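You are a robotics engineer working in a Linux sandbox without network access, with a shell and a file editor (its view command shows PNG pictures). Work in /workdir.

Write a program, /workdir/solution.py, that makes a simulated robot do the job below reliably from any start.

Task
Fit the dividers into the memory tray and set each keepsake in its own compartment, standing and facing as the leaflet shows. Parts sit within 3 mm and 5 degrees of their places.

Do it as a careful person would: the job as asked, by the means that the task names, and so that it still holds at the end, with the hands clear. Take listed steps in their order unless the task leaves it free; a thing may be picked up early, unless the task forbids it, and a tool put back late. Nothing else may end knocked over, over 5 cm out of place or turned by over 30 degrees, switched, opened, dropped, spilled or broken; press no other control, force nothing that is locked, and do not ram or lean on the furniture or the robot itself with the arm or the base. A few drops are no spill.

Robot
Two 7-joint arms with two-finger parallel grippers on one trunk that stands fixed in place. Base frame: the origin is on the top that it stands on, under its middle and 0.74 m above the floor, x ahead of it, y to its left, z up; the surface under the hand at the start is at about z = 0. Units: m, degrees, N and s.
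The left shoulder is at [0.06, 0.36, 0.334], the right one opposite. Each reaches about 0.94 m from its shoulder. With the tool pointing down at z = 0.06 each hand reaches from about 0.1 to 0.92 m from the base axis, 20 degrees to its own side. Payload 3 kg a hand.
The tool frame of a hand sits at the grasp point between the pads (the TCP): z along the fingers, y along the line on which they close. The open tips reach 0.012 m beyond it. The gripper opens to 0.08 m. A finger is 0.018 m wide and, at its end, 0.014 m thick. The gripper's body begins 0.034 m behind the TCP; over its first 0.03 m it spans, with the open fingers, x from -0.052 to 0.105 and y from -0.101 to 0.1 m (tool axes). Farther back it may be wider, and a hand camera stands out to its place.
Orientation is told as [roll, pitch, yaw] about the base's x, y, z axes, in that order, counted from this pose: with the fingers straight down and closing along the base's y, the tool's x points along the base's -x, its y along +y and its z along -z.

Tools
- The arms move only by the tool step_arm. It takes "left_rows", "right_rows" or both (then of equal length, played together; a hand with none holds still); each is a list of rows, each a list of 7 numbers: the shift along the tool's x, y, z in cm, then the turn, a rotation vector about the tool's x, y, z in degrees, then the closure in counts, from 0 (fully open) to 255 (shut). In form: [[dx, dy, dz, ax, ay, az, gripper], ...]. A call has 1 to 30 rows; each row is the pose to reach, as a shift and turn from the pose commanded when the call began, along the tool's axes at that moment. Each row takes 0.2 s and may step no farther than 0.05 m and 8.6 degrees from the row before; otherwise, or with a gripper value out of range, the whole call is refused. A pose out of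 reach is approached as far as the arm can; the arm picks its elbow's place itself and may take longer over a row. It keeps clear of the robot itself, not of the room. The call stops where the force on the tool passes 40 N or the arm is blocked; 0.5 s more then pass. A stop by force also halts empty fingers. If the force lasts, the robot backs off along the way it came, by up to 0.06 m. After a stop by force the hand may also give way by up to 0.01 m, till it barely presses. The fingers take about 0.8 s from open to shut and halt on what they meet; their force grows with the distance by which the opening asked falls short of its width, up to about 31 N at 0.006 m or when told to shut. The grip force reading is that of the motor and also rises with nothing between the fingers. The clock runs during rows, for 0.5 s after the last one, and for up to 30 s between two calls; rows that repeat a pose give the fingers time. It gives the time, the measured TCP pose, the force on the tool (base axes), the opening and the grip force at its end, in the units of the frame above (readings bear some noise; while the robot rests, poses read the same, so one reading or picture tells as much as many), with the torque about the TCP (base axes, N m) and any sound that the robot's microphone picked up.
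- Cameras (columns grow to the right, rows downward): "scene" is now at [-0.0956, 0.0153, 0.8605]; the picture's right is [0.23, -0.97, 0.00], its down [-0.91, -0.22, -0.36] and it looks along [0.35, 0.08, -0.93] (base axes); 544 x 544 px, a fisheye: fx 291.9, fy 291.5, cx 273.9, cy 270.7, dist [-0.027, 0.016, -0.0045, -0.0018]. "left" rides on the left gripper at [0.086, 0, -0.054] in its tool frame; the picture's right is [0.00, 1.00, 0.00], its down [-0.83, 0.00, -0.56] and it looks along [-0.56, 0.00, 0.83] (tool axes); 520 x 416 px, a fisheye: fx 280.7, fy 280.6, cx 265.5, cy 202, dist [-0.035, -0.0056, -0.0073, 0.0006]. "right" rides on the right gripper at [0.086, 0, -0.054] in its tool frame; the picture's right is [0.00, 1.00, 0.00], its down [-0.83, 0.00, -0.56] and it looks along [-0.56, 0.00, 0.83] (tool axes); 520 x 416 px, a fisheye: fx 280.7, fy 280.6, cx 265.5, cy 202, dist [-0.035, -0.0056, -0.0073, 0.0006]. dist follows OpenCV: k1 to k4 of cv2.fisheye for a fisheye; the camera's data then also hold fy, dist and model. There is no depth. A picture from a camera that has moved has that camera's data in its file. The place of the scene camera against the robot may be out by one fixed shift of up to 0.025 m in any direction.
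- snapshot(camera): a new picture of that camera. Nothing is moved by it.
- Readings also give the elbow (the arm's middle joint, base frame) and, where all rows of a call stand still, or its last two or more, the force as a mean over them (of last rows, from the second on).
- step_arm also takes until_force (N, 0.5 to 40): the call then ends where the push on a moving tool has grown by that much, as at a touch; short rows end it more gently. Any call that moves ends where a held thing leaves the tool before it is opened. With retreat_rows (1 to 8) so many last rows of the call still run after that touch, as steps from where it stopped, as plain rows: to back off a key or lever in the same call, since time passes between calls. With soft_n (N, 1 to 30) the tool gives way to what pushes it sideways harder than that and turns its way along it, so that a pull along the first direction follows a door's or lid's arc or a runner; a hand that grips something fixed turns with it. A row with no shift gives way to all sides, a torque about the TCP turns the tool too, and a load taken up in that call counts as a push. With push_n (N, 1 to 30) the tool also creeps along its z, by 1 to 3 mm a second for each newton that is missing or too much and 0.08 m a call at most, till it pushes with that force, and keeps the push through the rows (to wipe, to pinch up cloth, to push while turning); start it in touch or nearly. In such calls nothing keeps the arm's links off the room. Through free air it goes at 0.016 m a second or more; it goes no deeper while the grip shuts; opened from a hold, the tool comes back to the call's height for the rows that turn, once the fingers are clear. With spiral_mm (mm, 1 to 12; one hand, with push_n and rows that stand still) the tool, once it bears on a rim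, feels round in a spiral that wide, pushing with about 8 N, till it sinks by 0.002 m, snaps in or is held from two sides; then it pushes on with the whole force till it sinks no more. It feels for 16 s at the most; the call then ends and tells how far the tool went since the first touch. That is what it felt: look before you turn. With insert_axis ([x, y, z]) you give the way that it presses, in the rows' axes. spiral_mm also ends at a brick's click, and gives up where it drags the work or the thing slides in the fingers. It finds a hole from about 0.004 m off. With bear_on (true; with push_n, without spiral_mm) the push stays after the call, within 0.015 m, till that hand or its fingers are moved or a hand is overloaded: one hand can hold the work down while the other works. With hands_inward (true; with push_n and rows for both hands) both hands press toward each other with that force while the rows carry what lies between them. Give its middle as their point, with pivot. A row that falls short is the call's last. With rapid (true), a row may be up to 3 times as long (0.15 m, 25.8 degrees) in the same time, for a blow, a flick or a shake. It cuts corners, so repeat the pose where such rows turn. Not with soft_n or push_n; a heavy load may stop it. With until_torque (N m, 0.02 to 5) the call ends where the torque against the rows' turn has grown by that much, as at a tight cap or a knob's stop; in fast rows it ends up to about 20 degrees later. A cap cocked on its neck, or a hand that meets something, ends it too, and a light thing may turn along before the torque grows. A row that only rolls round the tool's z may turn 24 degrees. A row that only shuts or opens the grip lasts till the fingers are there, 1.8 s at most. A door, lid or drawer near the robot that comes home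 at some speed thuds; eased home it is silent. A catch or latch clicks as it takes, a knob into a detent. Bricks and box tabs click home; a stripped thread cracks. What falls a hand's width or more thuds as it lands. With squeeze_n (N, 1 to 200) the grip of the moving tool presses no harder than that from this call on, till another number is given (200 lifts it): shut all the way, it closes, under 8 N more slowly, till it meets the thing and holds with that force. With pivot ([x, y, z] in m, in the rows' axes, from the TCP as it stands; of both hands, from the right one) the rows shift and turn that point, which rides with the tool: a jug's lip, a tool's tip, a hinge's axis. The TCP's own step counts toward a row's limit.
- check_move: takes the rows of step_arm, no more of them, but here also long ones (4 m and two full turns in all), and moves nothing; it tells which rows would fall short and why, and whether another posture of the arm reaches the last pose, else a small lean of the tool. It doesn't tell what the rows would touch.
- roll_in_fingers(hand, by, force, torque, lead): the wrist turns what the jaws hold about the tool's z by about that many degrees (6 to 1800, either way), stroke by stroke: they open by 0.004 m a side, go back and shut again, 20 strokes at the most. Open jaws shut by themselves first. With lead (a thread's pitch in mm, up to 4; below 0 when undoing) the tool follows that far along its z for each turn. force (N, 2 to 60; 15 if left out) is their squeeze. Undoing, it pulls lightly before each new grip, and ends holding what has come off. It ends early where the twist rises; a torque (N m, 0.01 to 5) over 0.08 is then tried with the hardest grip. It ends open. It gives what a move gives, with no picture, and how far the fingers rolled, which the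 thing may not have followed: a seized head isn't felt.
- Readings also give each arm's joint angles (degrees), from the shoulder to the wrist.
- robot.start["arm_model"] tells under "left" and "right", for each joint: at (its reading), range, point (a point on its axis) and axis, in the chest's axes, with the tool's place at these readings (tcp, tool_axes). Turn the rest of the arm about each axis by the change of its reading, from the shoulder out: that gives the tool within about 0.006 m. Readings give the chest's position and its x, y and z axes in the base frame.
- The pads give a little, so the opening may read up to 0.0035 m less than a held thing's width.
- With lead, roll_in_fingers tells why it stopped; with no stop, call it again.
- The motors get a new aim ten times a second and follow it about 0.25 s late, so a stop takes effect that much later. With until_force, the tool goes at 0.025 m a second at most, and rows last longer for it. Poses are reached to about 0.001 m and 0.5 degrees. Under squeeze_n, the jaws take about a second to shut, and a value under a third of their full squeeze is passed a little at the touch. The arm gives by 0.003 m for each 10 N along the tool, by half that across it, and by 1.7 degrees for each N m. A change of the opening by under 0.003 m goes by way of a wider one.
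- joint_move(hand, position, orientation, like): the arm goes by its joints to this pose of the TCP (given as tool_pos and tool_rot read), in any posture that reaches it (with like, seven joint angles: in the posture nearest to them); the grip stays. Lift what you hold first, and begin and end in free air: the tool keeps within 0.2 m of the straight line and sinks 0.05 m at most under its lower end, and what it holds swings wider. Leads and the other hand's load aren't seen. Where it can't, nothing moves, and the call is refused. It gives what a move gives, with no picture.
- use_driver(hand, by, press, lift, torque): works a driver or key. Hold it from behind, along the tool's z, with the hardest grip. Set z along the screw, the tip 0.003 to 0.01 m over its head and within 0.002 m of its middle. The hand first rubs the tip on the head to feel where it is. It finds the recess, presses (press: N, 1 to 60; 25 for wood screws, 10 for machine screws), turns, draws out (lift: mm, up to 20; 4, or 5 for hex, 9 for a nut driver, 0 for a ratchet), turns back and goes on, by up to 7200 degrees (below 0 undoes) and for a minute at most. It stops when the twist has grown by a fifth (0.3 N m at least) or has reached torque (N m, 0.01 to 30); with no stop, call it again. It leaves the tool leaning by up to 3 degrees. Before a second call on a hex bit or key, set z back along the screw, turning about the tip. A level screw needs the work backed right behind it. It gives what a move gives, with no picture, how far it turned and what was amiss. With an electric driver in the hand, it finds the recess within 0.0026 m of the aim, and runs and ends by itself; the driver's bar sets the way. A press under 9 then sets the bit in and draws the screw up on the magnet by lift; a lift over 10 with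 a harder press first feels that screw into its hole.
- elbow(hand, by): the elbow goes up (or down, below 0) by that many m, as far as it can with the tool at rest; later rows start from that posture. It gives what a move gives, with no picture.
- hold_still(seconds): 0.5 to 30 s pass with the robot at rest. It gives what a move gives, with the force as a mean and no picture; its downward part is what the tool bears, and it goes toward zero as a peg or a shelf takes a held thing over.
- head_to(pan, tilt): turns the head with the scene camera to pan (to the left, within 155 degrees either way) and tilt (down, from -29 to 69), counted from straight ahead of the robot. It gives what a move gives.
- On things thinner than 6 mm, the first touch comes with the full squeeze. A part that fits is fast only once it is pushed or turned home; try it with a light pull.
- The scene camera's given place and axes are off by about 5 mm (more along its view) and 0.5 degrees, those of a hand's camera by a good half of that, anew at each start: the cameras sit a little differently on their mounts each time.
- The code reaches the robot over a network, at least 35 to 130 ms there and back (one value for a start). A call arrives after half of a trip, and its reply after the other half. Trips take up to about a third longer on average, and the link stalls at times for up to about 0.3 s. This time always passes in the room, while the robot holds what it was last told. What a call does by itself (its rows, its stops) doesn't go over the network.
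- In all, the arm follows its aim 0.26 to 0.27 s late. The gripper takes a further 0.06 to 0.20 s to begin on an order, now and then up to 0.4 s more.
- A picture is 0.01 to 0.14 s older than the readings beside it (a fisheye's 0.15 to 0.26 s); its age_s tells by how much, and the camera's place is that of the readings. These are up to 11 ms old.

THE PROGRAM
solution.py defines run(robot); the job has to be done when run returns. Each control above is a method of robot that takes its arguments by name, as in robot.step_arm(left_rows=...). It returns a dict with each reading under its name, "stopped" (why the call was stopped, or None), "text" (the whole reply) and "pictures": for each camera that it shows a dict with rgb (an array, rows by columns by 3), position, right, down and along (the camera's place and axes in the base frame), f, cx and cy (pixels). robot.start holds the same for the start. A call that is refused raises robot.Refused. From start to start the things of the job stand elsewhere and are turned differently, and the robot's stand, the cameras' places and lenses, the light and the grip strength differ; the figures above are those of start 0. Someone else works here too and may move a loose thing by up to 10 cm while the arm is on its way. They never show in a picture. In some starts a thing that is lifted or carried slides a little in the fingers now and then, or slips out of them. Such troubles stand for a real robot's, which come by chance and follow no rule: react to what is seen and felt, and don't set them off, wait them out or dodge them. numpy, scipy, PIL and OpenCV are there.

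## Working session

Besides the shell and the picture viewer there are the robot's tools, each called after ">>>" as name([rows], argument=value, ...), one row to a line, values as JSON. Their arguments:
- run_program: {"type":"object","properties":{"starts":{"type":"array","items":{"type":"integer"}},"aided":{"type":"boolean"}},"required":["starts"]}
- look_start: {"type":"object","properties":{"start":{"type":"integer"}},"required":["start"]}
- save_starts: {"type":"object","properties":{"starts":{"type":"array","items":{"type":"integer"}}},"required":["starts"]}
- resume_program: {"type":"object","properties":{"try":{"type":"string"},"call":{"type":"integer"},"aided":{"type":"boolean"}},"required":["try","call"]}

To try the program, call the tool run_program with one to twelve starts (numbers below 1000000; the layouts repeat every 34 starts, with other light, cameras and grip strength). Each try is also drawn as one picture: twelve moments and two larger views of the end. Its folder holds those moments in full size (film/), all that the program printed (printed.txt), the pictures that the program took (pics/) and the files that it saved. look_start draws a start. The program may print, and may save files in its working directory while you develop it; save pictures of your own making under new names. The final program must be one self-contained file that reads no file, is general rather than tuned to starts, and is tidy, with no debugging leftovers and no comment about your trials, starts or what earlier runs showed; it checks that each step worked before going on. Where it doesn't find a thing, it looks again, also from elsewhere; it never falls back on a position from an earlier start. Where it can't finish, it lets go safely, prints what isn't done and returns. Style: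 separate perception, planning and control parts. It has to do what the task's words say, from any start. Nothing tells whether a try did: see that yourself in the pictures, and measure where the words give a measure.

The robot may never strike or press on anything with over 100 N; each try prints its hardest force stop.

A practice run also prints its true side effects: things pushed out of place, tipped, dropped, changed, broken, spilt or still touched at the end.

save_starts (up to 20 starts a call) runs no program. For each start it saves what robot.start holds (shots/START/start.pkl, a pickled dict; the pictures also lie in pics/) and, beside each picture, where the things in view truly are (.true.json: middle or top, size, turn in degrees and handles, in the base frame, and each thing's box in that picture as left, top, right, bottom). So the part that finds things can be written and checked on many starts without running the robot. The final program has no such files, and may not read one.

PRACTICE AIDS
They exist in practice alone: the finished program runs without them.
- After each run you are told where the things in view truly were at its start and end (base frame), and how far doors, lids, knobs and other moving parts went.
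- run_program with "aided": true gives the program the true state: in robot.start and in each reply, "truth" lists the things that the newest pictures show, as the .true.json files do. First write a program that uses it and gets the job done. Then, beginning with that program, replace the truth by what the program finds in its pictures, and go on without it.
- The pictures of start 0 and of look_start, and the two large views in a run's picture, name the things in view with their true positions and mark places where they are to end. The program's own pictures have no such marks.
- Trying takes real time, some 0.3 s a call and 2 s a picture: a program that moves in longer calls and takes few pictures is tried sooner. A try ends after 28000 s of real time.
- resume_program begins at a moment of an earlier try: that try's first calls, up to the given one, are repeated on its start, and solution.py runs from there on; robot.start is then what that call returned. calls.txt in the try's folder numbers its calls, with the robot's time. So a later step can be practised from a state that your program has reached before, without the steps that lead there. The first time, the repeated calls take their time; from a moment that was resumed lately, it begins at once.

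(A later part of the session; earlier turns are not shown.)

View /workdir/pics/m.png

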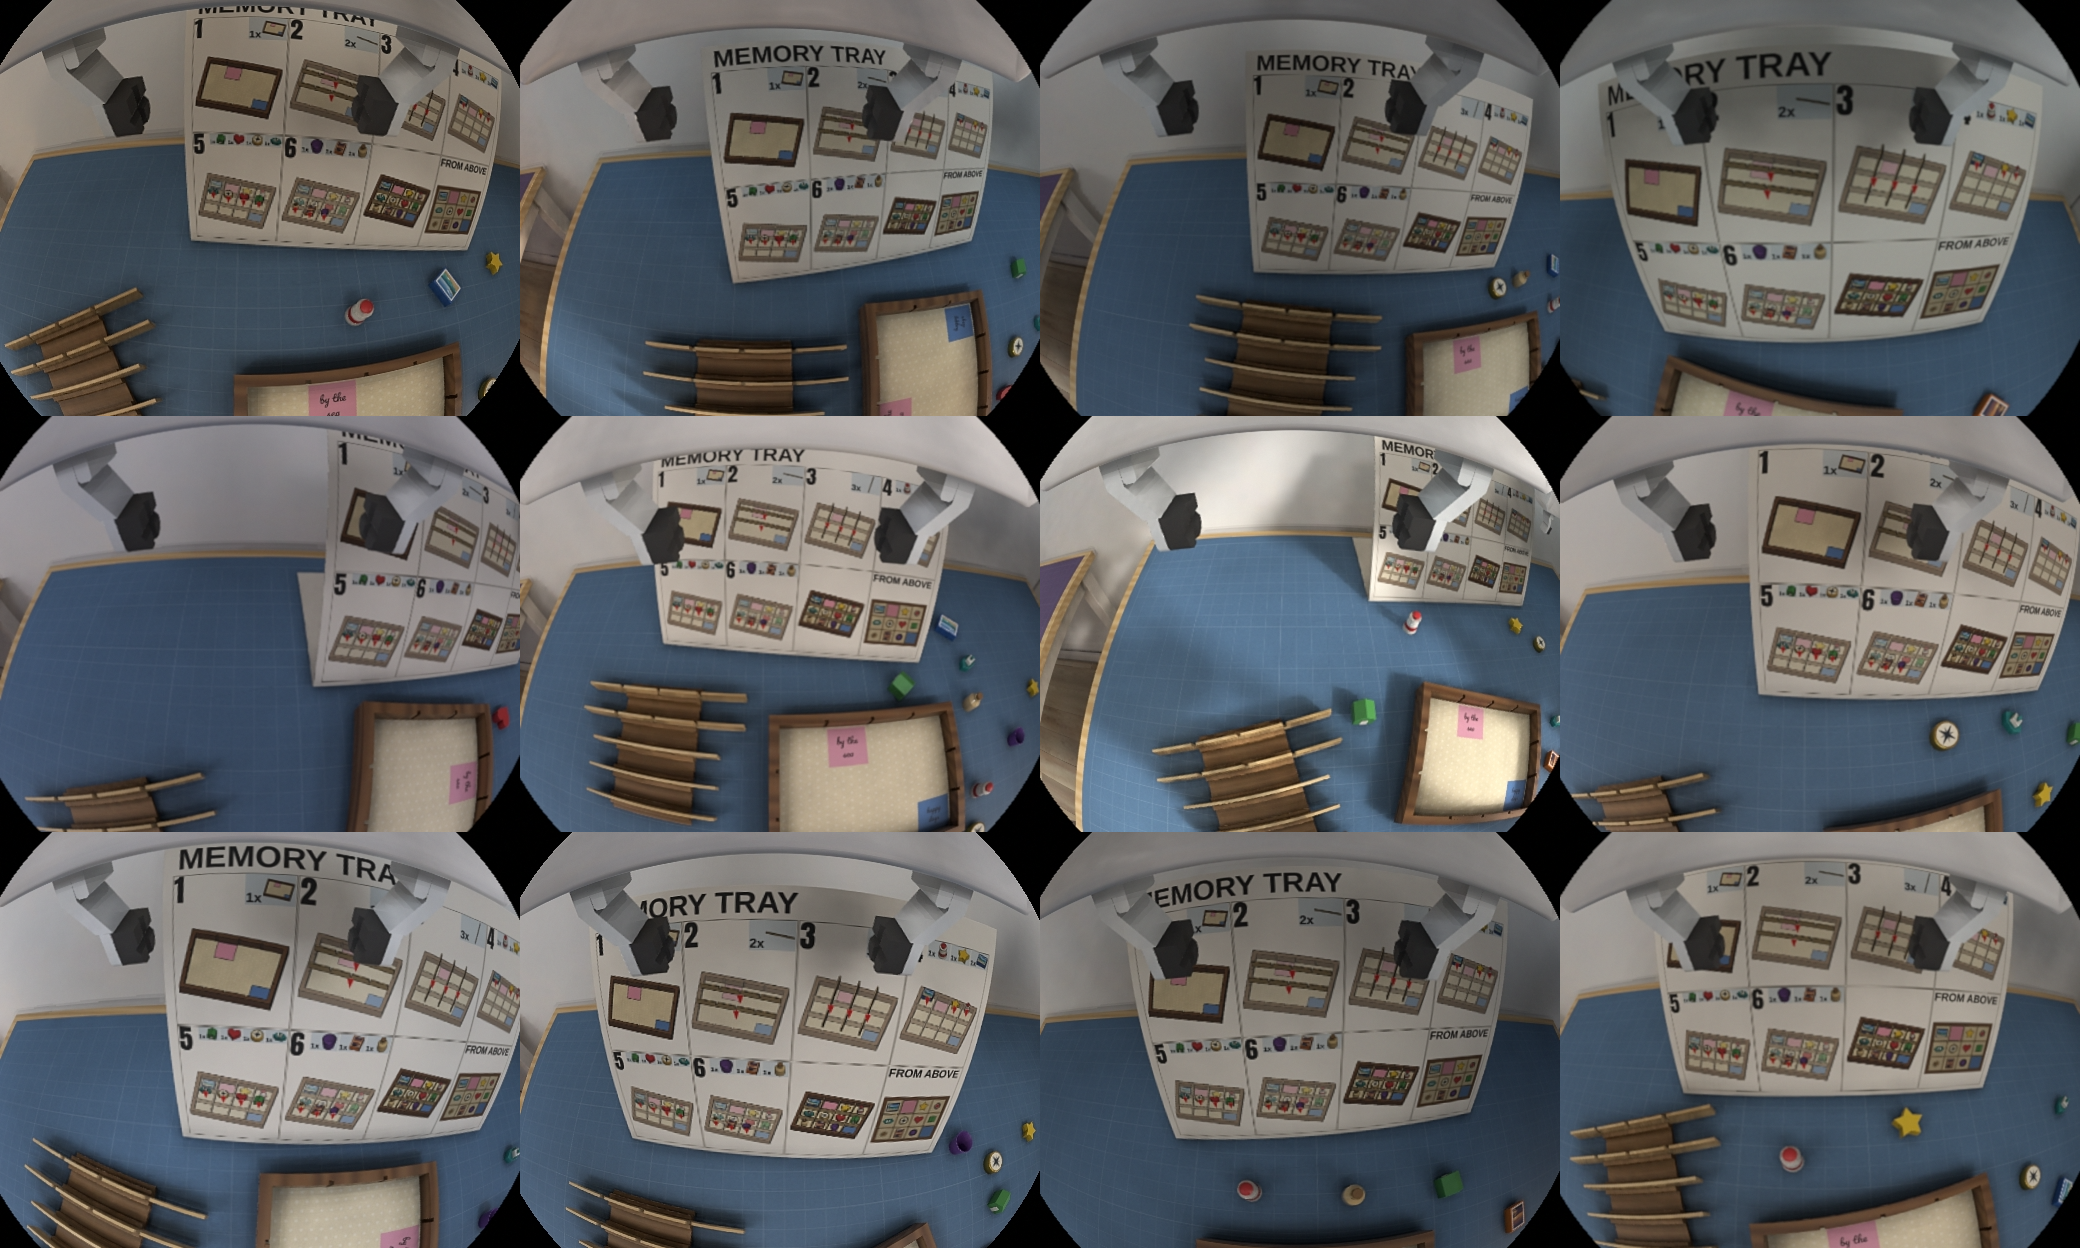

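```bash
mkdir -p /workdir/dev && cd /workdir && cat > dev/xlib.py <<'E'
import numpy as np, cv2, pickle, time, os
from scipy.spatial.transform import Rotation as Rot
R0=np.diag([-1.,1,-1])
def rpy2R(rpy): return Rot.from_euler('xyz',rpy,degrees=True).as_matrix()@R0
def R2rpy(R): return Rot.from_matrix(R@R0).as_euler('xyz',degrees=True)
def down(yaw,pitch=0,roll=0): return rpy2R([roll,pitch,yaw])
class X:
    def __init__(s,robot):
        s.r=robot; s.last=robot.start; s.grip={'left':0,'right':0}; s.n=0; s.log=[]
    def pose(s,h): return np.array(s.last[h+'_tool_pos']),rpy2R(s.last[h+'_tool_rot'])
    def call(s,name,**k):
        t=time.time()
        r=getattr(s.r,name)(**k)
        if 'left_tool_pos' in r: s.last=r
        return r
    def move(s,h,p,R=None,grip=None,step=0.04,ang=8,hold=0,**k):
        p0,Ra=s.pose(h)
        if R is None: R=Ra
        if grip is not None: s.grip[h]=grip
        d=Ra.T@(np.array(p)-p0); rv=Rot.from_matrix(Ra.T@R).as_rotvec(degrees=True)
        n=int(max(1,np.ceil(np.linalg.norm(d)/step),np.ceil(np.linalg.norm(rv)/ang)))
        m=min(n,30-hold)
        rows=[[*(d*100*i/n),*(rv*i/n),s.grip[h]] for i in range(1,m+1)]
        rows+= [rows[-1]]*hold
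        r=s.call('step_arm',**{h+'_rows':[[float(x) for x in q] for q in rows]},**k)
        if r['stopped']: print('STOP',r['stopped'])
        elif m<n: return s.move(h,p,R,grip,step,ang,hold,**k)
        return r
    def snap(s,c,tag=''):
        r=s.r.snapshot(camera=c); p=r['pictures'][c]
        s.log.append(dict(tag=tag,cam=c,pic=p,state={k:v for k,v in s.last.items() if k not in('pictures',)},truth=r.get('truth')))
        return p
    def save(s): pickle.dump(s.log,open('log.pkl','wb'))
E
cat > dev/x1.py <<'E'
def run(robot):
    x=X(robot)
    print(os.getcwd(), os.listdir('.'), os.path.exists('/workdir/dev'))
    print([k for k in robot.start]); print(robot.start.get('truth'))
    t=time.time()
    r=x.move('left',[0.45,0.242,0.2687]); print(time.time()-t,r['text'],list(r['pictures'].keys()) if 'pictures' in r else None)
    # leaflet views
    R=down(-4,-29)
    for y,z in [(0.25,0.20),(0.25,0.09),(0.15,0.20),(0.15,0.09),(0.05,0.20),(0.05,0.09),(-0.05,0.20),(-0.05,0.09)]:
        P=np.array([0.58+z*0.506+(y-0.107)*0.07,y,z])
        along=R@np.array([-0.56,0,0.83]); cam=P-0.15*along
        tcp=cam-R@np.array([0.086,0,-0.054])
        if y==0.05 and z==0.20: x.move('right',[0.4,-0.45,0.28])
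        r=x.move('left',tcp,R); print(tcp,r['left_tool_pos'],r['left_tool_rot'])
        t=time.time(); x.snap('left',f'leaf'); print('snap',time.time()-t)
    x.move('left',[0.42,0.0,0.25],down(0))
    for p in [(0.36,0.126,0.16),(0.36,0.126,0.08),(0.44,0.126,0.06),(0.33,0.23,0.06)]:
        x.move('left',p,down(0)); x.snap('left','tray')
    x.move('left',[0.38,0.3,0.15],down(0))
    x.move('left',[0.40,0.45,0.14],down(29)); x.snap('left','div')
    x.move('left',[0.42,0.47,0.07],down(29)); x.snap('left','div')
    x.move('left',[0.38,0.44,0.14],down(-61)); x.snap('left','div')
    x.move('left',[0.38,0.44,0.07],down(-61)); x.snap('left','div')
    for g in (128,200,255):
        r=x.move('left',[0.38,0.44,0.14],down(-61),grip=g,hold=5); x.snap('left','grip'); print(g,r['left_grip_width'],r['left_grasp_force'])
    x.save()
E
cat dev/xlib.py dev/x1.py > solution.py
```

```text
(no output)
```

>>> run_program(starts=[0], aided=true)

```text
start 0: the program ran to its end; ended at 36 s after 42 calls; force stops 0; side effects: none; picture: runs/003_start0/film.png
truly, at the start (base frame, m): memory tray middle [0.322, 0.126, 0.017], turned -90.0 degrees; long divider middle [0.416, 0.465, 0.018], turned -61.0 degrees; long divider middle [0.452, 0.486, 0.018], turned -61.0 degrees; short divider middle [0.306, 0.404, 0.018], turned -61.0 degrees; short divider middle [0.343, 0.424, 0.018], turned -61.0 degrees; short divider middle [0.379, 0.445, 0.018], turned -61.0 degrees; beach photo block middle [0.51, -0.023, 0.009], turned 32.0 degrees; yellow star middle [0.535, -0.155, 0.008], turned -66.0 degrees; toy lighthouse middle [0.491, 0.121, 0.023], turned 137.0 degrees; toy boat middle [0.278, -0.289, 0.015], turned 113.0 degrees; brass compass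 middle [0.328, -0.093, 0.008], turned -16.0 degrees; toy beach hut middle [0.285, -0.197, 0.017], turned -138.0 degrees; sand bottle middle [0.102, 0.152, 0.021], turned -15.0 degrees; sunset photo block middle [0.045, -0.185, 0.009], turned -150.0 degrees; toy pail middle [0.156, 0.018, 0.014], turned -79.0 degrees; tray leaflet middle [0.675, 0.107, 0.133], turned -94.0 degrees
truly, at the end (base frame, m): memory tray middle [0.322, 0.126, 0.017], turned -90.0 degrees; long divider middle [0.416, 0.465, 0.018], turned -61.0 degrees; long divider middle [0.452, 0.486, 0.018], turned -61.0 degrees; short divider middle [0.306, 0.404, 0.018], turned -61.0 degrees; short divider middle [0.343, 0.424, 0.018], turned -61.0 degrees; short divider middle [0.379, 0.445, 0.018], turned -61.0 degrees; beach photo block middle [0.51, -0.023, 0.009], turned 32.0 degrees; yellow star middle [0.535, -0.155, 0.008], turned -66.0 degrees; toy lighthouse middle [0.491, 0.121, 0.023], turned 137.0 degrees; toy boat middle [0.278, -0.289, 0.015], turned 113.0 degrees; brass compass middle [0.328, -0.093, 0.008], turned -16.0 degrees; heart keepsake middle [0.09, -0.006, 0.008], turned -97.0 degrees; toy beach hut middle [0.285, -0.197, 0.017], turned -138.0 degrees; sand bottle middle [0.102, 0.152, 0.021], turned -15.0 degrees; sunset photo block middle [0.045, -0.185, 0.009], turned -150.0 degrees; toy pail middle [0.156, 0.018, 0.014], turned -79.0 degrees
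', 'centre': [0.328, -0.093, 0.008], 'size': [0.036, 0.036, 0.016], 'yaw': -16.0, 'tilt': 0, 'foot_top_z': [0.0, 0.016]}, {'name': 'toy beach hut', 'centre': [0.285, -0.197, 0.017], 'size': [0.03, 0.028, 0.033], 'yaw': -138.0, 'tilt': 0, 'foot_top_z': [0.0, 0.033]}, {'name': 'sand bottle', 'centre': [0.102, 0.152, 0.021], 'size': [0.025, 0.025, 0.041], 'yaw': -15.0, 'tilt': 0, 'foot_top_z': [0.0, 0.041]}, {'name': 'sunset photo block', 'centre': [0.045, -0.185, 0.009], 'size': [0.034, 0.044, 0.017], 'yaw': -150.0, 'tilt': 0, 'foot_top_z': [0.0, 0.017]}, {'name': 'toy pail', 'centre': [0.156, 0.018, 0.014], 'size': [0.033, 0.033, 0.027], 'yaw': -79.0, 'tilt': 0, 'foot_top_z': [0.0, 0.027]}, {'name': 'tray leaflet', 'centre': [0.675, 0.107, 0.133], 'size': [0.42, 0.193, 0.265], 'yaw': -94.0, 'tilt': 0, 'foot_top_z': [0.0, 0.265]}]
0.5318803787231445 t: 1.0
left_tool_pos: [0.449, 0.2431, 0.2682]
left_tool_rot: [0.0, -0.2, 0.0]
left_force: [-0.1, -0.5, -0.4]
left_moment: [0.04, -0.04, 0.03]
left_grip_width: 0.0801
left_grasp_force: 0.0
left_joint angles: [8.3, -20.0, 8.5, 149.8, 3.7, 49.8, 13.8]
left_elbow: [0.0265, 0.3518, 0.6583]
right_tool_pos: [0.5, -0.2253, 0.2757]
right_tool_rot: [0.0, 0.0, 0.0]
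right_force: [0.3, 0.4, 0.0]
right_moment: [0.0, 0.0, 0.04]
right_grip_width: 0.0799
right_grasp_force: 0.1
right_joint angles: [3.4, -11.1, 13.4, 139.7, 3.3, 51.1, 14.5]
right_elbow: [0.0762, -0.3398, 0.6598]
left joints allow a turn about the tool's z of: [270.0, -150.0]
chest position: [-0.0, 0.0, 0.3341]
chest axes: [[1.0, 0.0, 0.0], [0.0, 1.0, 0.0], [0.0, 0.0, 1.0]]
head pan, tilt: [13.4, 68.8] []
[0.65885916 0.25226219 0.26263031] [0.6602, 0.2505, 0.2631] [-0.1, -28.8, -3.9]
snap 1.0876679420471191
[0.60319916 0.25226219 0.15263031] [0.602, 0.2535, 0.1525] [-0.1, -29.0, -3.9]
snap 1.0540308952331543
[0.65185916 0.15226219 0.26263031] [0.6525, 0.1495, 0.2634] [0.0, -28.7, -3.8]
snap 1.2655737400054932
[0.59619916 0.15226219 0.15263031] [0.5965, 0.1548, 0.1515] [0.1, -29.5, -4.5]
snap 0.9814980030059814
[0.64485916 0.05226219 0.26263031] [0.6436, 0.053, 0.2605] [0.3, -29.0, -4.0]
snap 1.0647554397583008
[0.58919916 0.05226219 0.15263031] [0.5897, 0.0517, 0.155] [-0.1, -29.0, -3.8]
snap 1.3592567443847656
[ 0.63785916 -0.04773781  0.26263031] [0.6374, -0.0482, 0.2611] [0.0, -28.7, -3.9]
snap 1.0256822109222412
[ 0.58219916 -0.04773781  0.15263031] [0.5829, -0.0475, 0.1526] [-0.2, -29.2, -4.3]
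snap 1.105194330215454
128 0.0401 0.1
200 0.017 0.0
255 0.0002 24.2
```

```bash
cd /workdir; ls -R runs/003_start0 | head -60; head -c 600 runs/003_start0/printed.txt; echo; head -20 runs/003_start0/calls.txt | cut -c1-200; python3 -c "
import pickle,cv2,numpy as np
L=pickle.load(open('runs/003_start0/log.pkl','rb'))
ims=[l['pic']['rgb'][::-1,::-1,::-1] for l in L[:8]]
cv2.imwrite('pics/m.png',np.vstack([np.hstack(ims[i:8:2]) for i in range(2)]))
ims=[l['pic']['rgb'][::-1,::-1,::-1] for l in L[8:]]; ims.append(ims[0]*0)
cv2.imwrite('pics/m2.png',np.vstack([np.hstack(ims[i*4:i*4+4]) for i in range(3)]))
"
```

```text
runs/003_start0:
calls.txt
film
film.png
log.pkl
pics
printed.txt
solution.py

runs/003_start0/film:
00_0s.png
01_6s.png
02_6s.png
03_12s.png
04_18s.png
05_18s.png
06_24s.png
07_24s.png
08_29s.png
09_36s.png
10_36s.png
11_36s.png

runs/003_start0/pics:
000_left.json
000_left.png
000_right.json
000_right.png
000_scene.json
000_scene.png
003_left.json
003_left.png
005_left.json
005_left.png
008_left.json
008_left.png
010_left.json
010_left.png
013_left.json
013_left.png
016_left.json
016_left.png
018_left.json
018_left.png
020_left.json
020_left.png
024_left.json
024_left.png
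026_left.json
026_left.png
028_left.json
028_left.png
030_left.json
030_left.png
034_left.json
034_left.png
036_left.json
036_left.png
039_left.json
039_left.png
/workdir/runs/003_start0 ['.link', 'solution.py', 'printed.txt', 'pics'] True
['stopped', 'text', 't', 'left_tool_pos', 'left_tool_rot', 'left_force', 'left_moment', 'left_grip_width', 'left_grasp_force', 'left_joint angles', 'left_elbow', 'right_tool_pos', 'right_tool_rot', 'right_force', 'right_moment', 'right_grip_width', 'right_grasp_force', 'right_joint angles', 'right_elbow', 'chest position', 'chest axes', 'head pan, tilt', 'truth', 'pictures', 'arm_model']
[{'name': 'memory tray', 'centre': [0.322, 0.126, 0.017], 'size': [0.27, 0.208, 0.034], 'yaw': -90.0, 'tilt': 0, 'foot_top_z': [0.0
1 1.0 s step_arm
2 2.9 s step_arm
3 3.0 s snapshot
4 4.4 s step_arm
5 4.4 s snapshot
6 5.8 s step_arm
7 5.9 s snapshot
8 7.3 s step_arm
9 7.3 s snapshot
10 9.3 s step_arm
11 10.7 s step_arm
12 10.8 s snapshot
13 12.2 s step_arm
14 12.2 s snapshot
15 13.6 s step_arm
16 13.6 s snapshot
17 15.0 s step_arm
18 15.1 s snapshot
19 16.7 s step_arm
20 18.3 s step_arm
```

View /workdir/pics/m.png

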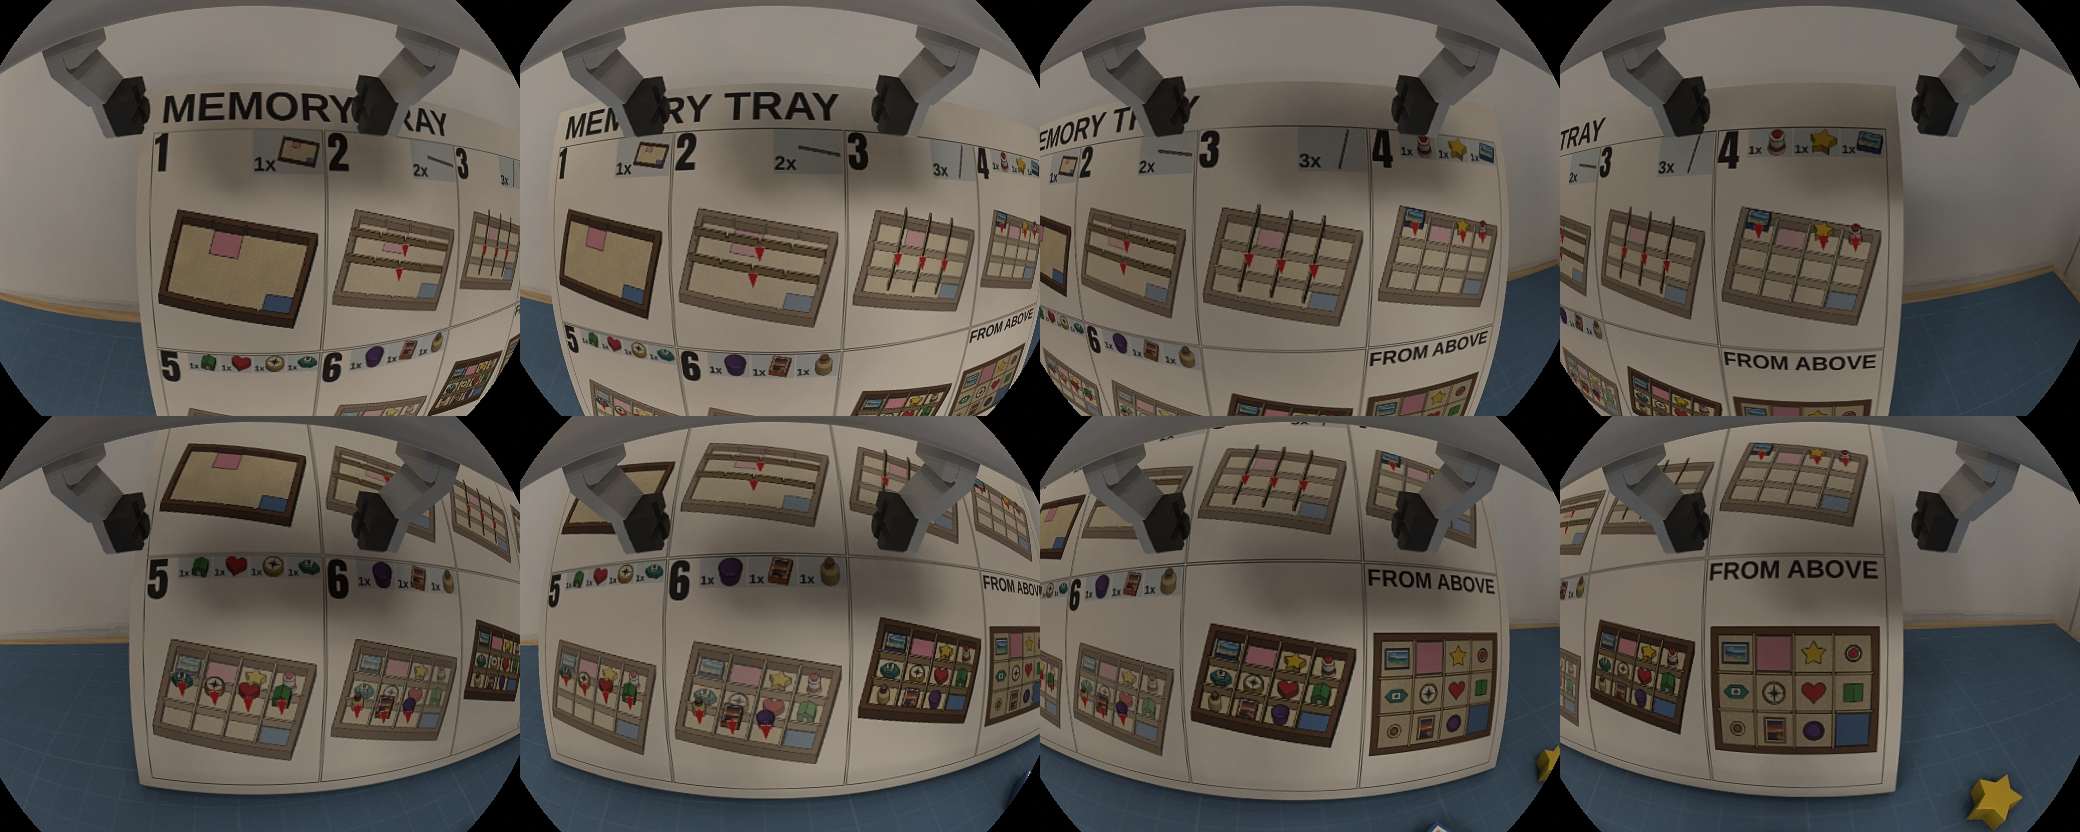

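View /workdir/pics/m2.png

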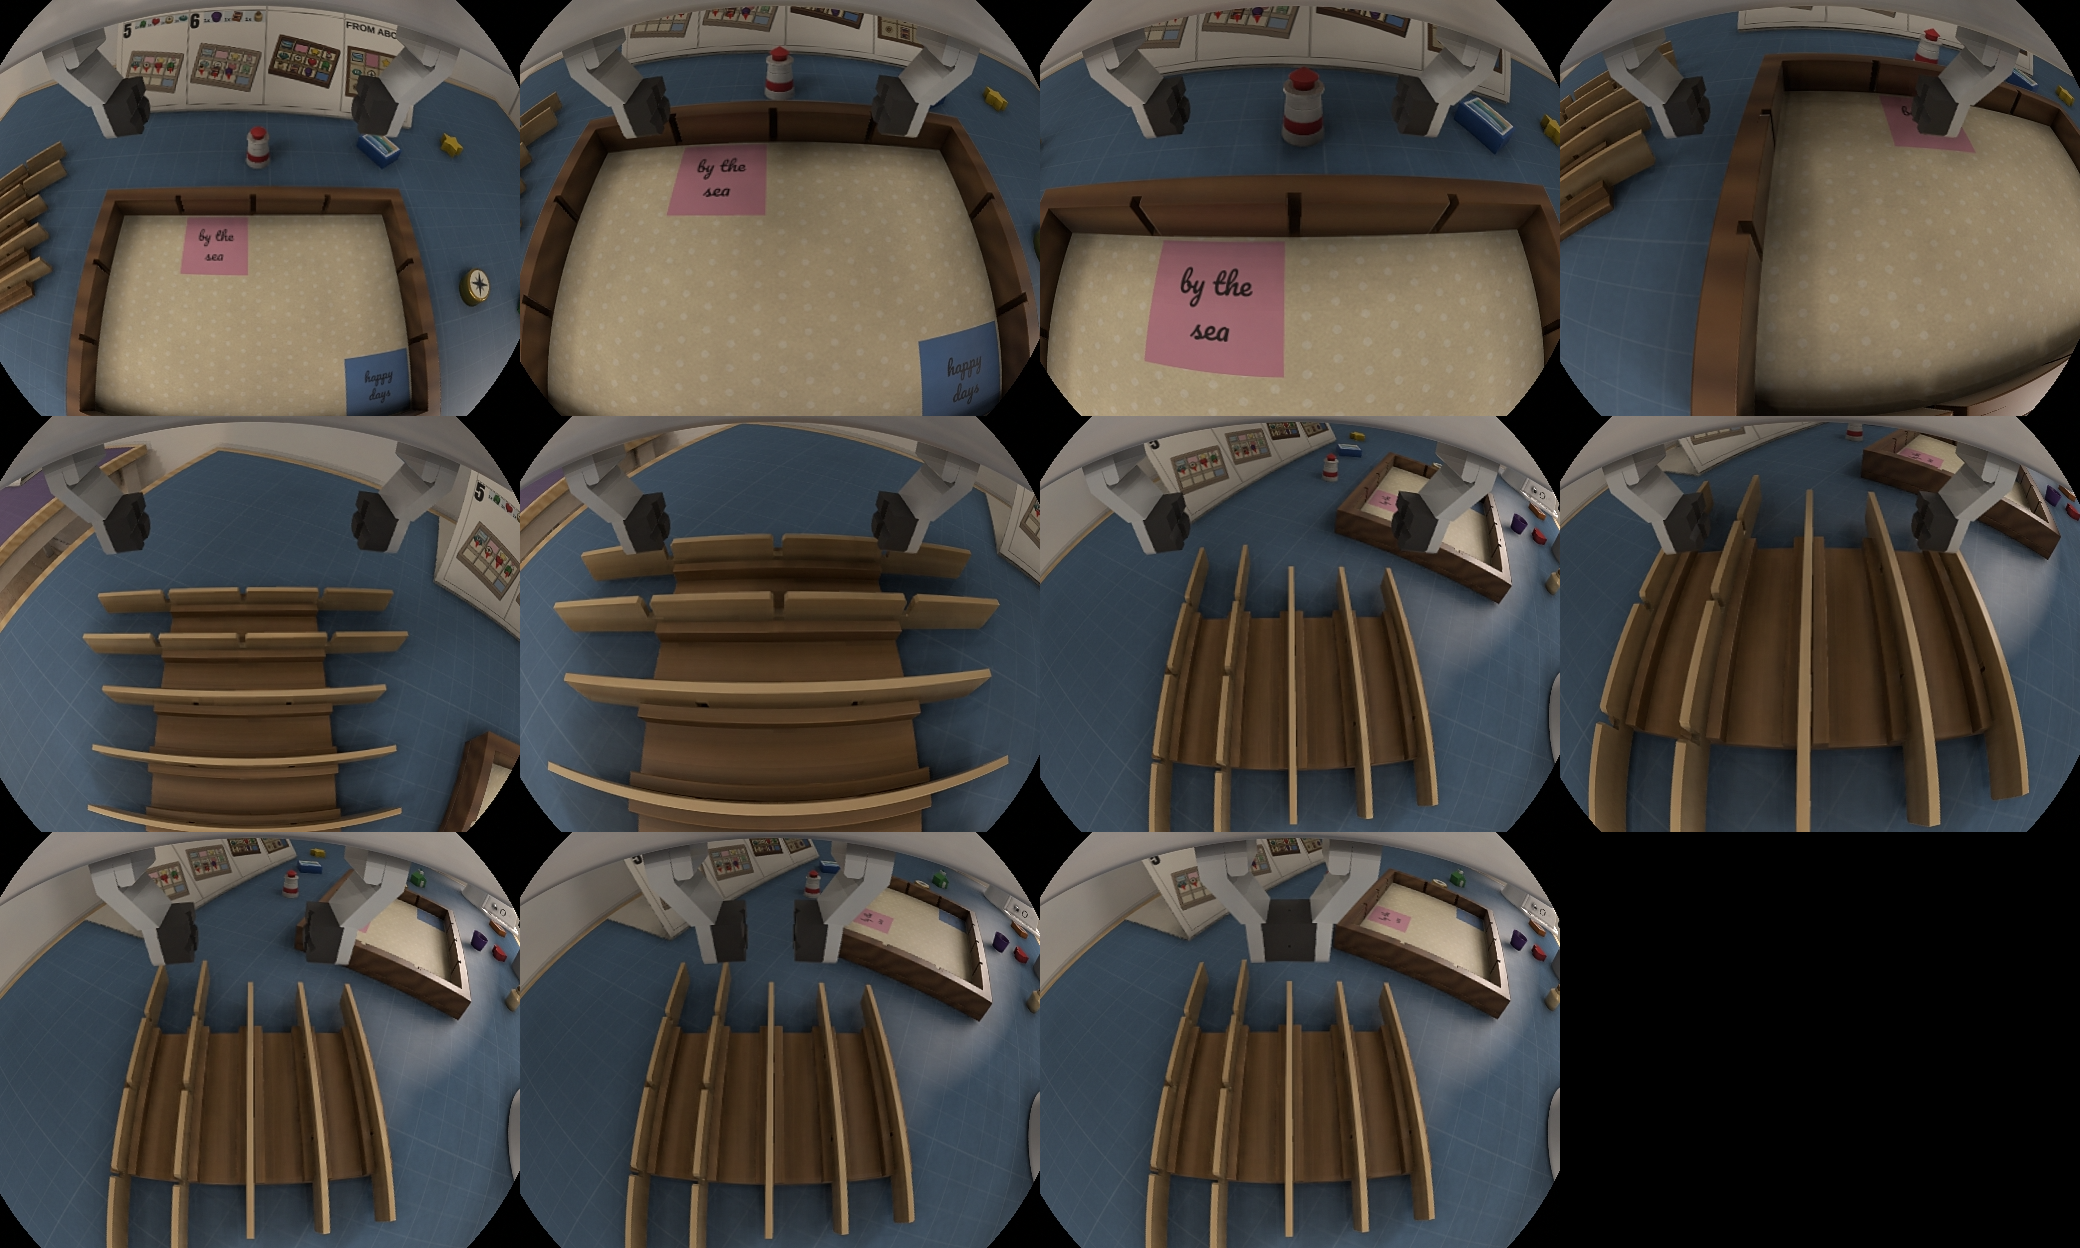

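View /workdir/runs/003_start0/film.png

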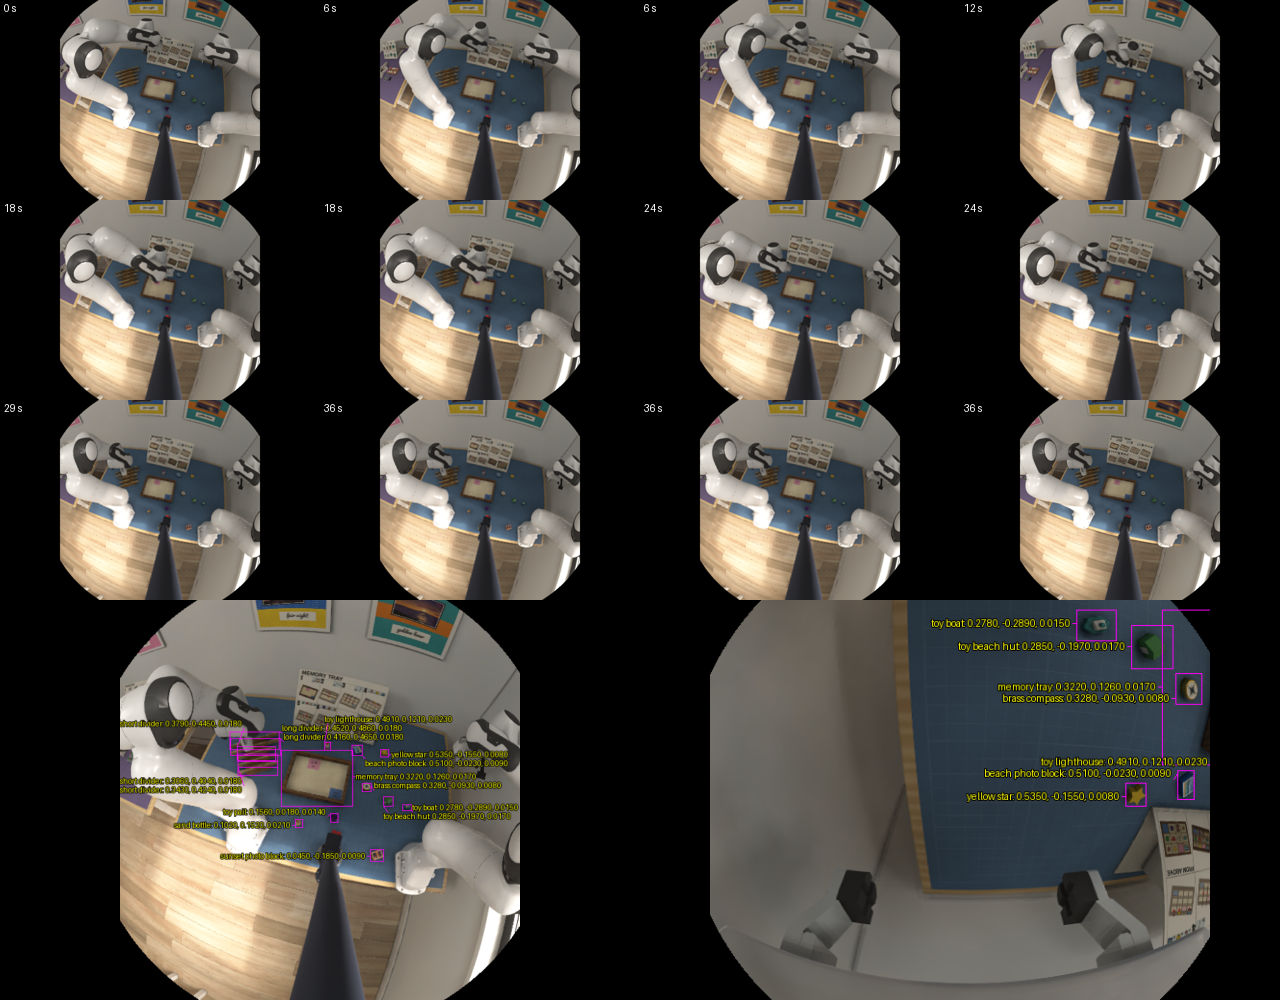

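```bash
cd /workdir; cat > dev/cam.py <<'E'
import numpy as np, cv2, pickle
class Cam:
    def __init__(s,p):
        s.p=np.array(p['position'],float); R=np.array([p['right'],p['down'],p['along']],float).T
        u,_,v=np.linalg.svd(R); s.R=u@v
        s.f=np.array([p['f'],p['fy']]); s.c=np.array([p['cx'],p['cy']]); s.k=np.array(p['dist']); s.rgb=p['rgb']
    def proj(s,P):
        q=(np.asarray(P)-s.p)@s.R; r=np.hypot(q[...,0],q[...,1])+1e-12; t=np.arctan2(r,q[...,2]); t2=t*t
        td=t*(1+t2*(s.k[0]+t2*(s.k[1]+t2*(s.k[2]+t2*s.k[3]))))
        return q[...,:2]*(td/r)[...,None]*s.f+s.c
    def ray(s,uv):
        m=(np.asarray(uv,float)-s.c)/s.f; td=np.linalg.norm(m,axis=-1)+1e-12; t=td.copy()
        for _ in range(8):
            t2=t*t; t=td/(1+t2*(s.k[0]+t2*(s.k[1]+t2*(s.k[2]+t2*s.k[3]))))
        q=np.concatenate([m*(np.sin(t)/td)[...,None],np.cos(t)[...,None]],-1)
        return q@s.R.T
    def hit(s,uv,z):
        d=s.ray(uv); return s.p+d*((z-s.p[2])/d[...,2])[...,None]
    def rect(s,o,ex,ey,w,h,res,interp=cv2.INTER_CUBIC):
        u=(np.arange(int(round(w/res)))+.5)*res-w/2; v=(np.arange(int(round(h/res)))+.5)*res-h/2
        P=np.array(o)+u[None,:,None]*np.array(ex)+v[:,None,None]*np.array(ey)
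        m=s.proj(P).astype(np.float32)
        return cv2.remap(s.rgb,m[...,0],m[...,1],interp)
def save(name,rgb,gain=1.0): cv2.imwrite('/workdir/pics/'+name+'.png',np.clip(rgb[...,::-1].astype(float)*gain,0,255).astype(np.uint8))
def tile(ims,n):
    ims=list(ims)
    while len(ims)%n: ims.append(ims[0]*0)
    return np.vstack([np.hstack(ims[i:i+n]) for i in range(0,len(ims),n)])
E
cat > dev/x2.py <<'E'
def run(robot):
    x=X(robot)
    x.move('right',[0.4,-0.45,0.28])
    x.move('left',[0.42,0.0,0.25])
    # close leaflet views: fingers above the panel
    for y,z,dist,pitch in [(-0.04,0.055,0.095,-18),(-0.04,0.055,0.085,-18),(0.06,0.055,0.09,-18),(0.16,0.055,0.09,-18),(0.26,0.055,0.09,-18)]:
        R=down(-4,pitch)
        P=np.array([0.58+z*0.506+(y-0.107)*0.07,y,z])
        n=np.array([0.89,-0.06,-0.45]); cam=P-(dist+0.028)*n
        tcp=cam-R@np.array([0.086,0,-0.054])
        r=x.move('left',tcp,R,until_force=3); print(tcp,r['left_tool_pos'],r['left_tool_rot'])
        x.snap('left',f'leaf')
    x.move('left',[0.42,0.242,0.2],down(0))
    x.move('left',[0.42,0.342,0.25],down(0))
    T={t['name']:t for t in robot.start['truth']}
    T['heart keepsake']=dict(centre=[0.09,-0.006,0.008],yaw=-97)
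    for n in ['beach photo block','yellow star','toy boat','brass compass','toy beach hut','toy pail','heart keepsake','sunset photo block','sand bottle','toy lighthouse']:
        c=np.array(T[n]['centre']); 
        h='right'
        yaw=0 if c[0]>0.2 else 150
        if n=='sunset photo block': yaw=170
        for pitch,zc in ((30,0.13),(0,0.11)):
            R=down(yaw)@Rot.from_euler('y',pitch,degrees=True).as_matrix()
            along=R@np.array([-0.56,0,0.83]); cam=c-along*zc/abs(along[2])
            tcp=cam-R@np.array([0.086,0,-0.054])
            try:
                p0,_=x.pose(h); x.move(h,[p0[0],p0[1],0.16]); x.move(h,[tcp[0],tcp[1],0.16],R)
                r=x.move(h,tcp,R); print(n,tcp.round(3),r[h+'_tool_pos'],r[h+'_tool_rot'],r[h+'_joint angles']); 
                if np.linalg.norm(tcp-r[h+'_tool_pos'])>0.005: print(r['text'][-400:])
                x.snap(h,n)
            except robot.Refused as e: print('refused',e)
    x.save()
E
cat dev/xlib.py dev/x2.py > solution.py
```

```text
(no output)
```

>>> run_program(starts=[0], aided=true)

```text
start 0: the program ran to its end; ended at 116 s after 94 calls; force stops 0; side effects: none; picture: runs/004_start0/film.png
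truly, at the start (base frame, m): memory tray middle [0.322, 0.126, 0.017], turned -90.0 degrees; long divider middle [0.416, 0.465, 0.018], turned -61.0 degrees; long divider middle [0.452, 0.486, 0.018], turned -61.0 degrees; short divider middle [0.306, 0.404, 0.018], turned -61.0 degrees; short divider middle [0.343, 0.424, 0.018], turned -61.0 degrees; short divider middle [0.379, 0.445, 0.018], turned -61.0 degrees; beach photo block middle [0.51, -0.023, 0.009], turned 32.0 degrees; yellow star middle [0.535, -0.155, 0.008], turned -66.0 degrees; toy lighthouse middle [0.491, 0.121, 0.023], turned 137.0 degrees; toy boat middle [0.278, -0.289, 0.015], turned 113.0 degrees; brass compass middle [0.328, -0.093, 0.008], turned -16.0 degrees; toy beach hut middle [0.285, -0.197, 0.017], turned -138.0 degrees; sand bottle middle [0.102, 0.152, 0.021], turned -15.0 degrees; sunset photo block middle [0.045, -0.185, 0.009], turned -150.0 degrees; toy pail middle [0.156, 0.018, 0.014], turned -79.0 degrees; tray leaflet middle [0.675, 0.107, 0.133], turned -94.0 degrees
truly, at the end (base frame, m): memory tray middle [0.322, 0.126, 0.017], turned -90.0 degrees; long divider middle [0.416, 0.465, 0.018], turned -61.0 degrees; long divider middle [0.452, 0.486, 0.018], turned -61.0 degrees; short divider middle [0.306, 0.404, 0.018], turned -61.0 degrees; short divider middle [0.343, 0.424, 0.018], turned -61.0 degrees; short divider middle [0.379, 0.445, 0.018], turned -61.0 degrees; beach photo block middle [0.51, -0.023, 0.009], turned 32.0 degrees; yellow star middle [0.535, -0.155, 0.008], turned -66.0 degrees; toy lighthouse middle [0.491, 0.121, 0.023], turned 137.0 degrees; toy boat middle [0.278, -0.289, 0.015], turned 113.0 degrees; brass compass middle [0.328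, -0.093, 0.008], turned -16.0 degrees; toy beach hut middle [0.285, -0.197, 0.017], turned -138.0 degrees; sand bottle middle [0.102, 0.152, 0.021], turned -15.0 degrees; sunset photo block middle [0.045, -0.185, 0.009], turned -150.0 degrees; toy pail middle [0.156, 0.018, 0.014], turned -79.0 degrees; tray leaflet middle [0.684, 0.107, 0.133], turned -93.0 degrees
]
heart keepsake [ 0.08  -0.     0.064] [0.0792, -0.0012, 0.0656] [0.2, 0.3, 150.1] [6.2, 27.8, 66.2, 156.3, -66.5, 28.0, -16.5]
sunset photo block [ 0.007 -0.178  0.049] [0.0257, -0.134, 0.1588] [-0.9, 22.5, 164.7] [-24.5, 47.7, 124.7, 173.8, -58.1, 73.1, -12.6]
173.8, -58.1, 73.1, -12.6]
right_elbow: [0.2699, -0.3806, 0.5824]
right hand out of reach, approached as far as the arm can: row 1 (row 1: the arm would meet the robot's body; short by 0.041 m and 3.0 degrees)
right joints allow a turn about the tool's z of: [130.0, 0.0]
chest position: [-0.0, 0.0, 0.3341]
chest axes: [[1.0, 0.0, 0.0], [0.0, 1.0, 0.0], [0.0, 0.0, 1.0]]
head pan, tilt: [13.4, 68.8]
sunset photo block [ 0.033 -0.183  0.065] [0.0258, -0.1341, 0.1599] [-0.9, 22.5, 164.6] [-24.6, 47.9, 124.9, 173.7, -58.0, 73.3, -12.6]
173.7, -58.0, 73.3, -12.6]
right_elbow: [0.2749, -0.3839, 0.5793]
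right hand out of reach, approached as far as the arm can: row 1 (row 1: the arm would meet the robot's body; short by 0.037 m and 8.0 degrees)
right joints allow a turn about the tool's z of: [130.0, 0.0]
chest position: [-0.0, 0.0, 0.3341]
chest axes: [[1.0, 0.0, 0.0], [0.0, 1.0, 0.0], [0.0, 0.0, 1.0]]
head pan, tilt: [13.4, 68.8]
sand bottle [0.069 0.171 0.061] [0.0267, -0.1161, 0.1601] [-0.8, 23.4, 163.8] [-21.8, 44.0, 122.6, 170.4, -57.6, 72.1, -12.6]
, 170.4, -57.6, 72.1, -12.6]
right_elbow: [0.26, -0.3661, 0.5933]
right hand out of reach, approached as far as the arm can: row 1 (row 1: the arm would meet the robot's body; short by 0.037 m and 2.0 degrees)
right joints allow a turn about the tool's z of: [130.0, 0.0]
chest position: [-0.0, 0.0, 0.3341]
chest axes: [[1.0, 0.0, 0.0], [0.0, 1.0, 0.0], [0.0, 0.0, 1.0]]
head pan, tilt: [13.4, 68.8]
sand bottle [0.092 0.158 0.077] [0.0278, -0.1157, 0.1603] [-0.8, 23.4, 163.8] [-21.9, 44.0, 122.6, 170.4, -57.8, 72.2, -12.8]
 170.4, -57.8, 72.2, -12.8]
right_elbow: [0.2599, -0.3628, 0.593]
right hand out of reach, approached as far as the arm can: row 1 (row 1: the arm would meet the robot's body; short by 0.037 m and 3.0 degrees)
right joints allow a turn about the tool's z of: [130.0, 0.0]
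chest position: [-0.0, 0.0, 0.3341]
chest axes: [[1.0, 0.0, 0.0], [0.0, 1.0, 0.0], [0.0, 0.0, 1.0]]
head pan, tilt: [13.4, 68.8]
toy lighthouse [0.529 0.121 0.063] [0.5289, 0.1205, 0.0633] [0.0, 30.2, 0.3] [13.1, 66.5, 43.4, 69.3, -19.6, 78.7, 50.6]
toy lighthouse [0.503 0.121 0.079] [0.5044, 0.1204, 0.0785] [-0.3, 0.2, -0.2] [13.2, 46.8, 38.1, 100.4, -38.2, 46.9, 70.1]
```

```bash
cd /workdir; grep -v '^right\|^left\|^chest\|^head' runs/004_start0/printed.txt | cut -c1-170 | head -24; python3 -c "
import sys; sys.path.insert(0,'dev')
from cam import *
L=pickle.load(open('runs/004_start0/log.pkl','rb'))
ims=[]
for l,y in zip([L[1],L[2]],[-0.045,0.06]):
    c=Cam(l['pic']); z=0.055
    P=np.array([0.58+z*0.506+(y-0.107)*0.07,y,z])
    ims.append(c.rect(P,[-0.07,-0.997,0],[-0.45,0.03,-0.89],0.105,0.09,0.00011))
save('m',np.hstack(ims),1.7)
ims=[l['pic']['rgb'][::-1,::-1][110:310,155:355] for l in L[5:]]
save('m2',cv2.resize(tile(ims,7),None,fx=1.45,fy=1.45,interpolation=cv2.INTER_CUBIC),1.5)
"
```

```text
[ 0.58630789 -0.03948946  0.08556841] [0.5862, -0.0369, 0.0875] [-0.3, -18.1, -3.9]
STOP stopped in row 1 (left hand): the force on the tool changed by as much as was asked; the commanded pose now lies on the row's line, as far along as the tool got
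[ 0.59520789 -0.04008946  0.08106841] [0.5953, -0.0405, 0.0814] [0.2, -18.0, -4.0]
[0.59775789 0.06021054 0.08331841] [0.5985, 0.0588, 0.0818] [0.2, -18.0, -4.0]
[0.60475789 0.16021054 0.08331841] [0.6054, 0.1613, 0.0838] [-0.3, -18.1, -3.9]
[0.61175789 0.26021054 0.08331841] [0.6103, 0.2599, 0.0821] [0.2, -18.0, -4.1]
beach photo block [ 0.548 -0.023  0.049] [0.548, -0.0239, 0.0503] [-0.1, 29.1, -0.1] [18.9, 45.7, 13.6, 93.3, 5.0, 67.3, 27.8]
beach photo block [ 0.522 -0.023  0.065] [0.5211, -0.0226, 0.0663] [-0.1, 0.0, -0.1] [26.3, 29.6, 9.3, 121.8, -9.5, 29.3, 42.8]
yellow star [ 0.573 -0.155  0.048] [0.5727, -0.1543, 0.0482] [0.1, 30.1, 0.2] [11.0, 41.2, 8.9, 100.7, 4.0, 67.0, 16.6]
yellow star [ 0.547 -0.155  0.064] [0.5472, -0.1553, 0.064] [0.1, 0.5, 0.2] [15.1, 25.0, 6.9, 130.6, -6.1, 25.1, 26.8]
toy boat [ 0.316 -0.289  0.055] [0.3164, -0.2901, 0.0561] [-0.2, 30.2, -0.3] [7.1, 8.1, 5.2, 159.1, 7.9, 42.7, 5.4]
toy boat [ 0.29  -0.289  0.071] [0.2943, -0.2895, 0.1494] [0.3, 4.5, 0.2] [-39.4, -80.8, 79.6, 173.8, 76.4, 85.9, -33.1]
173.8, 76.4, 85.9, -33.1]
brass compass [ 0.366 -0.093  0.048] [0.3661, -0.0942, 0.0493] [0.3, 29.8, 0.2] [-15.0, 32.2, 46.2, 137.1, -10.1, 46.4, 40.3]
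brass compass [ 0.34  -0.093  0.064] [0.34, -0.0932, 0.063] [-0.1, 0.3, -0.1] [-78.3, -18.8, 132.0, 154.0, 47.2, 19.3, 9.8]
toy beach hut [ 0.323 -0.197  0.057] [0.3242, -0.1983, 0.0565] [-0.1, 30.1, -0.2] [-23.7, 17.2, 45.5, 153.2, -0.9, 42.6, 24.5]
toy beach hut [ 0.297 -0.197  0.073] [0.2964, -0.1961, 0.0722] [-0.3, 0.0, 0.3] [-36.7, -3.7, 80.0, 173.9, 26.4, 7.8, 16.8]
toy pail [0.123 0.037 0.054] [0.122, 0.0368, 0.0535] [0.1, 30.2, 150.0] [28.9, 35.4, 57.8, 139.2, -67.2, 64.6, -9.8]
toy pail [0.146 0.024 0.07 ] [0.1456, 0.0246, 0.0699] [0.0, -0.1, 150.2] [-2.6, 35.0, 67.3, 150.4, -67.9, 34.6, -26.0]
heart keepsake [0.057 0.013 0.048] [0.0726, 0.014, 0.1573] [0.0, 24.7, 149.8] [-5.0, 15.9, 99.2, 148.6, -42.1, 59.0, -22.8]
48.6, -42.1, 59.0, -22.8]
heart keepsake [ 0.08  -0.     0.064] [0.0792, -0.0012, 0.0656] [0.2, 0.3, 150.1] [6.2, 27.8, 66.2, 156.3, -66.5, 28.0, -16.5]
sunset photo block [ 0.007 -0.178  0.049] [0.0257, -0.134, 0.1588] [-0.9, 22.5, 164.7] [-24.5, 47.7, 124.7, 173.8, -58.1, 73.1, -12.6]
173.8, -58.1, 73.1, -12.6]
```

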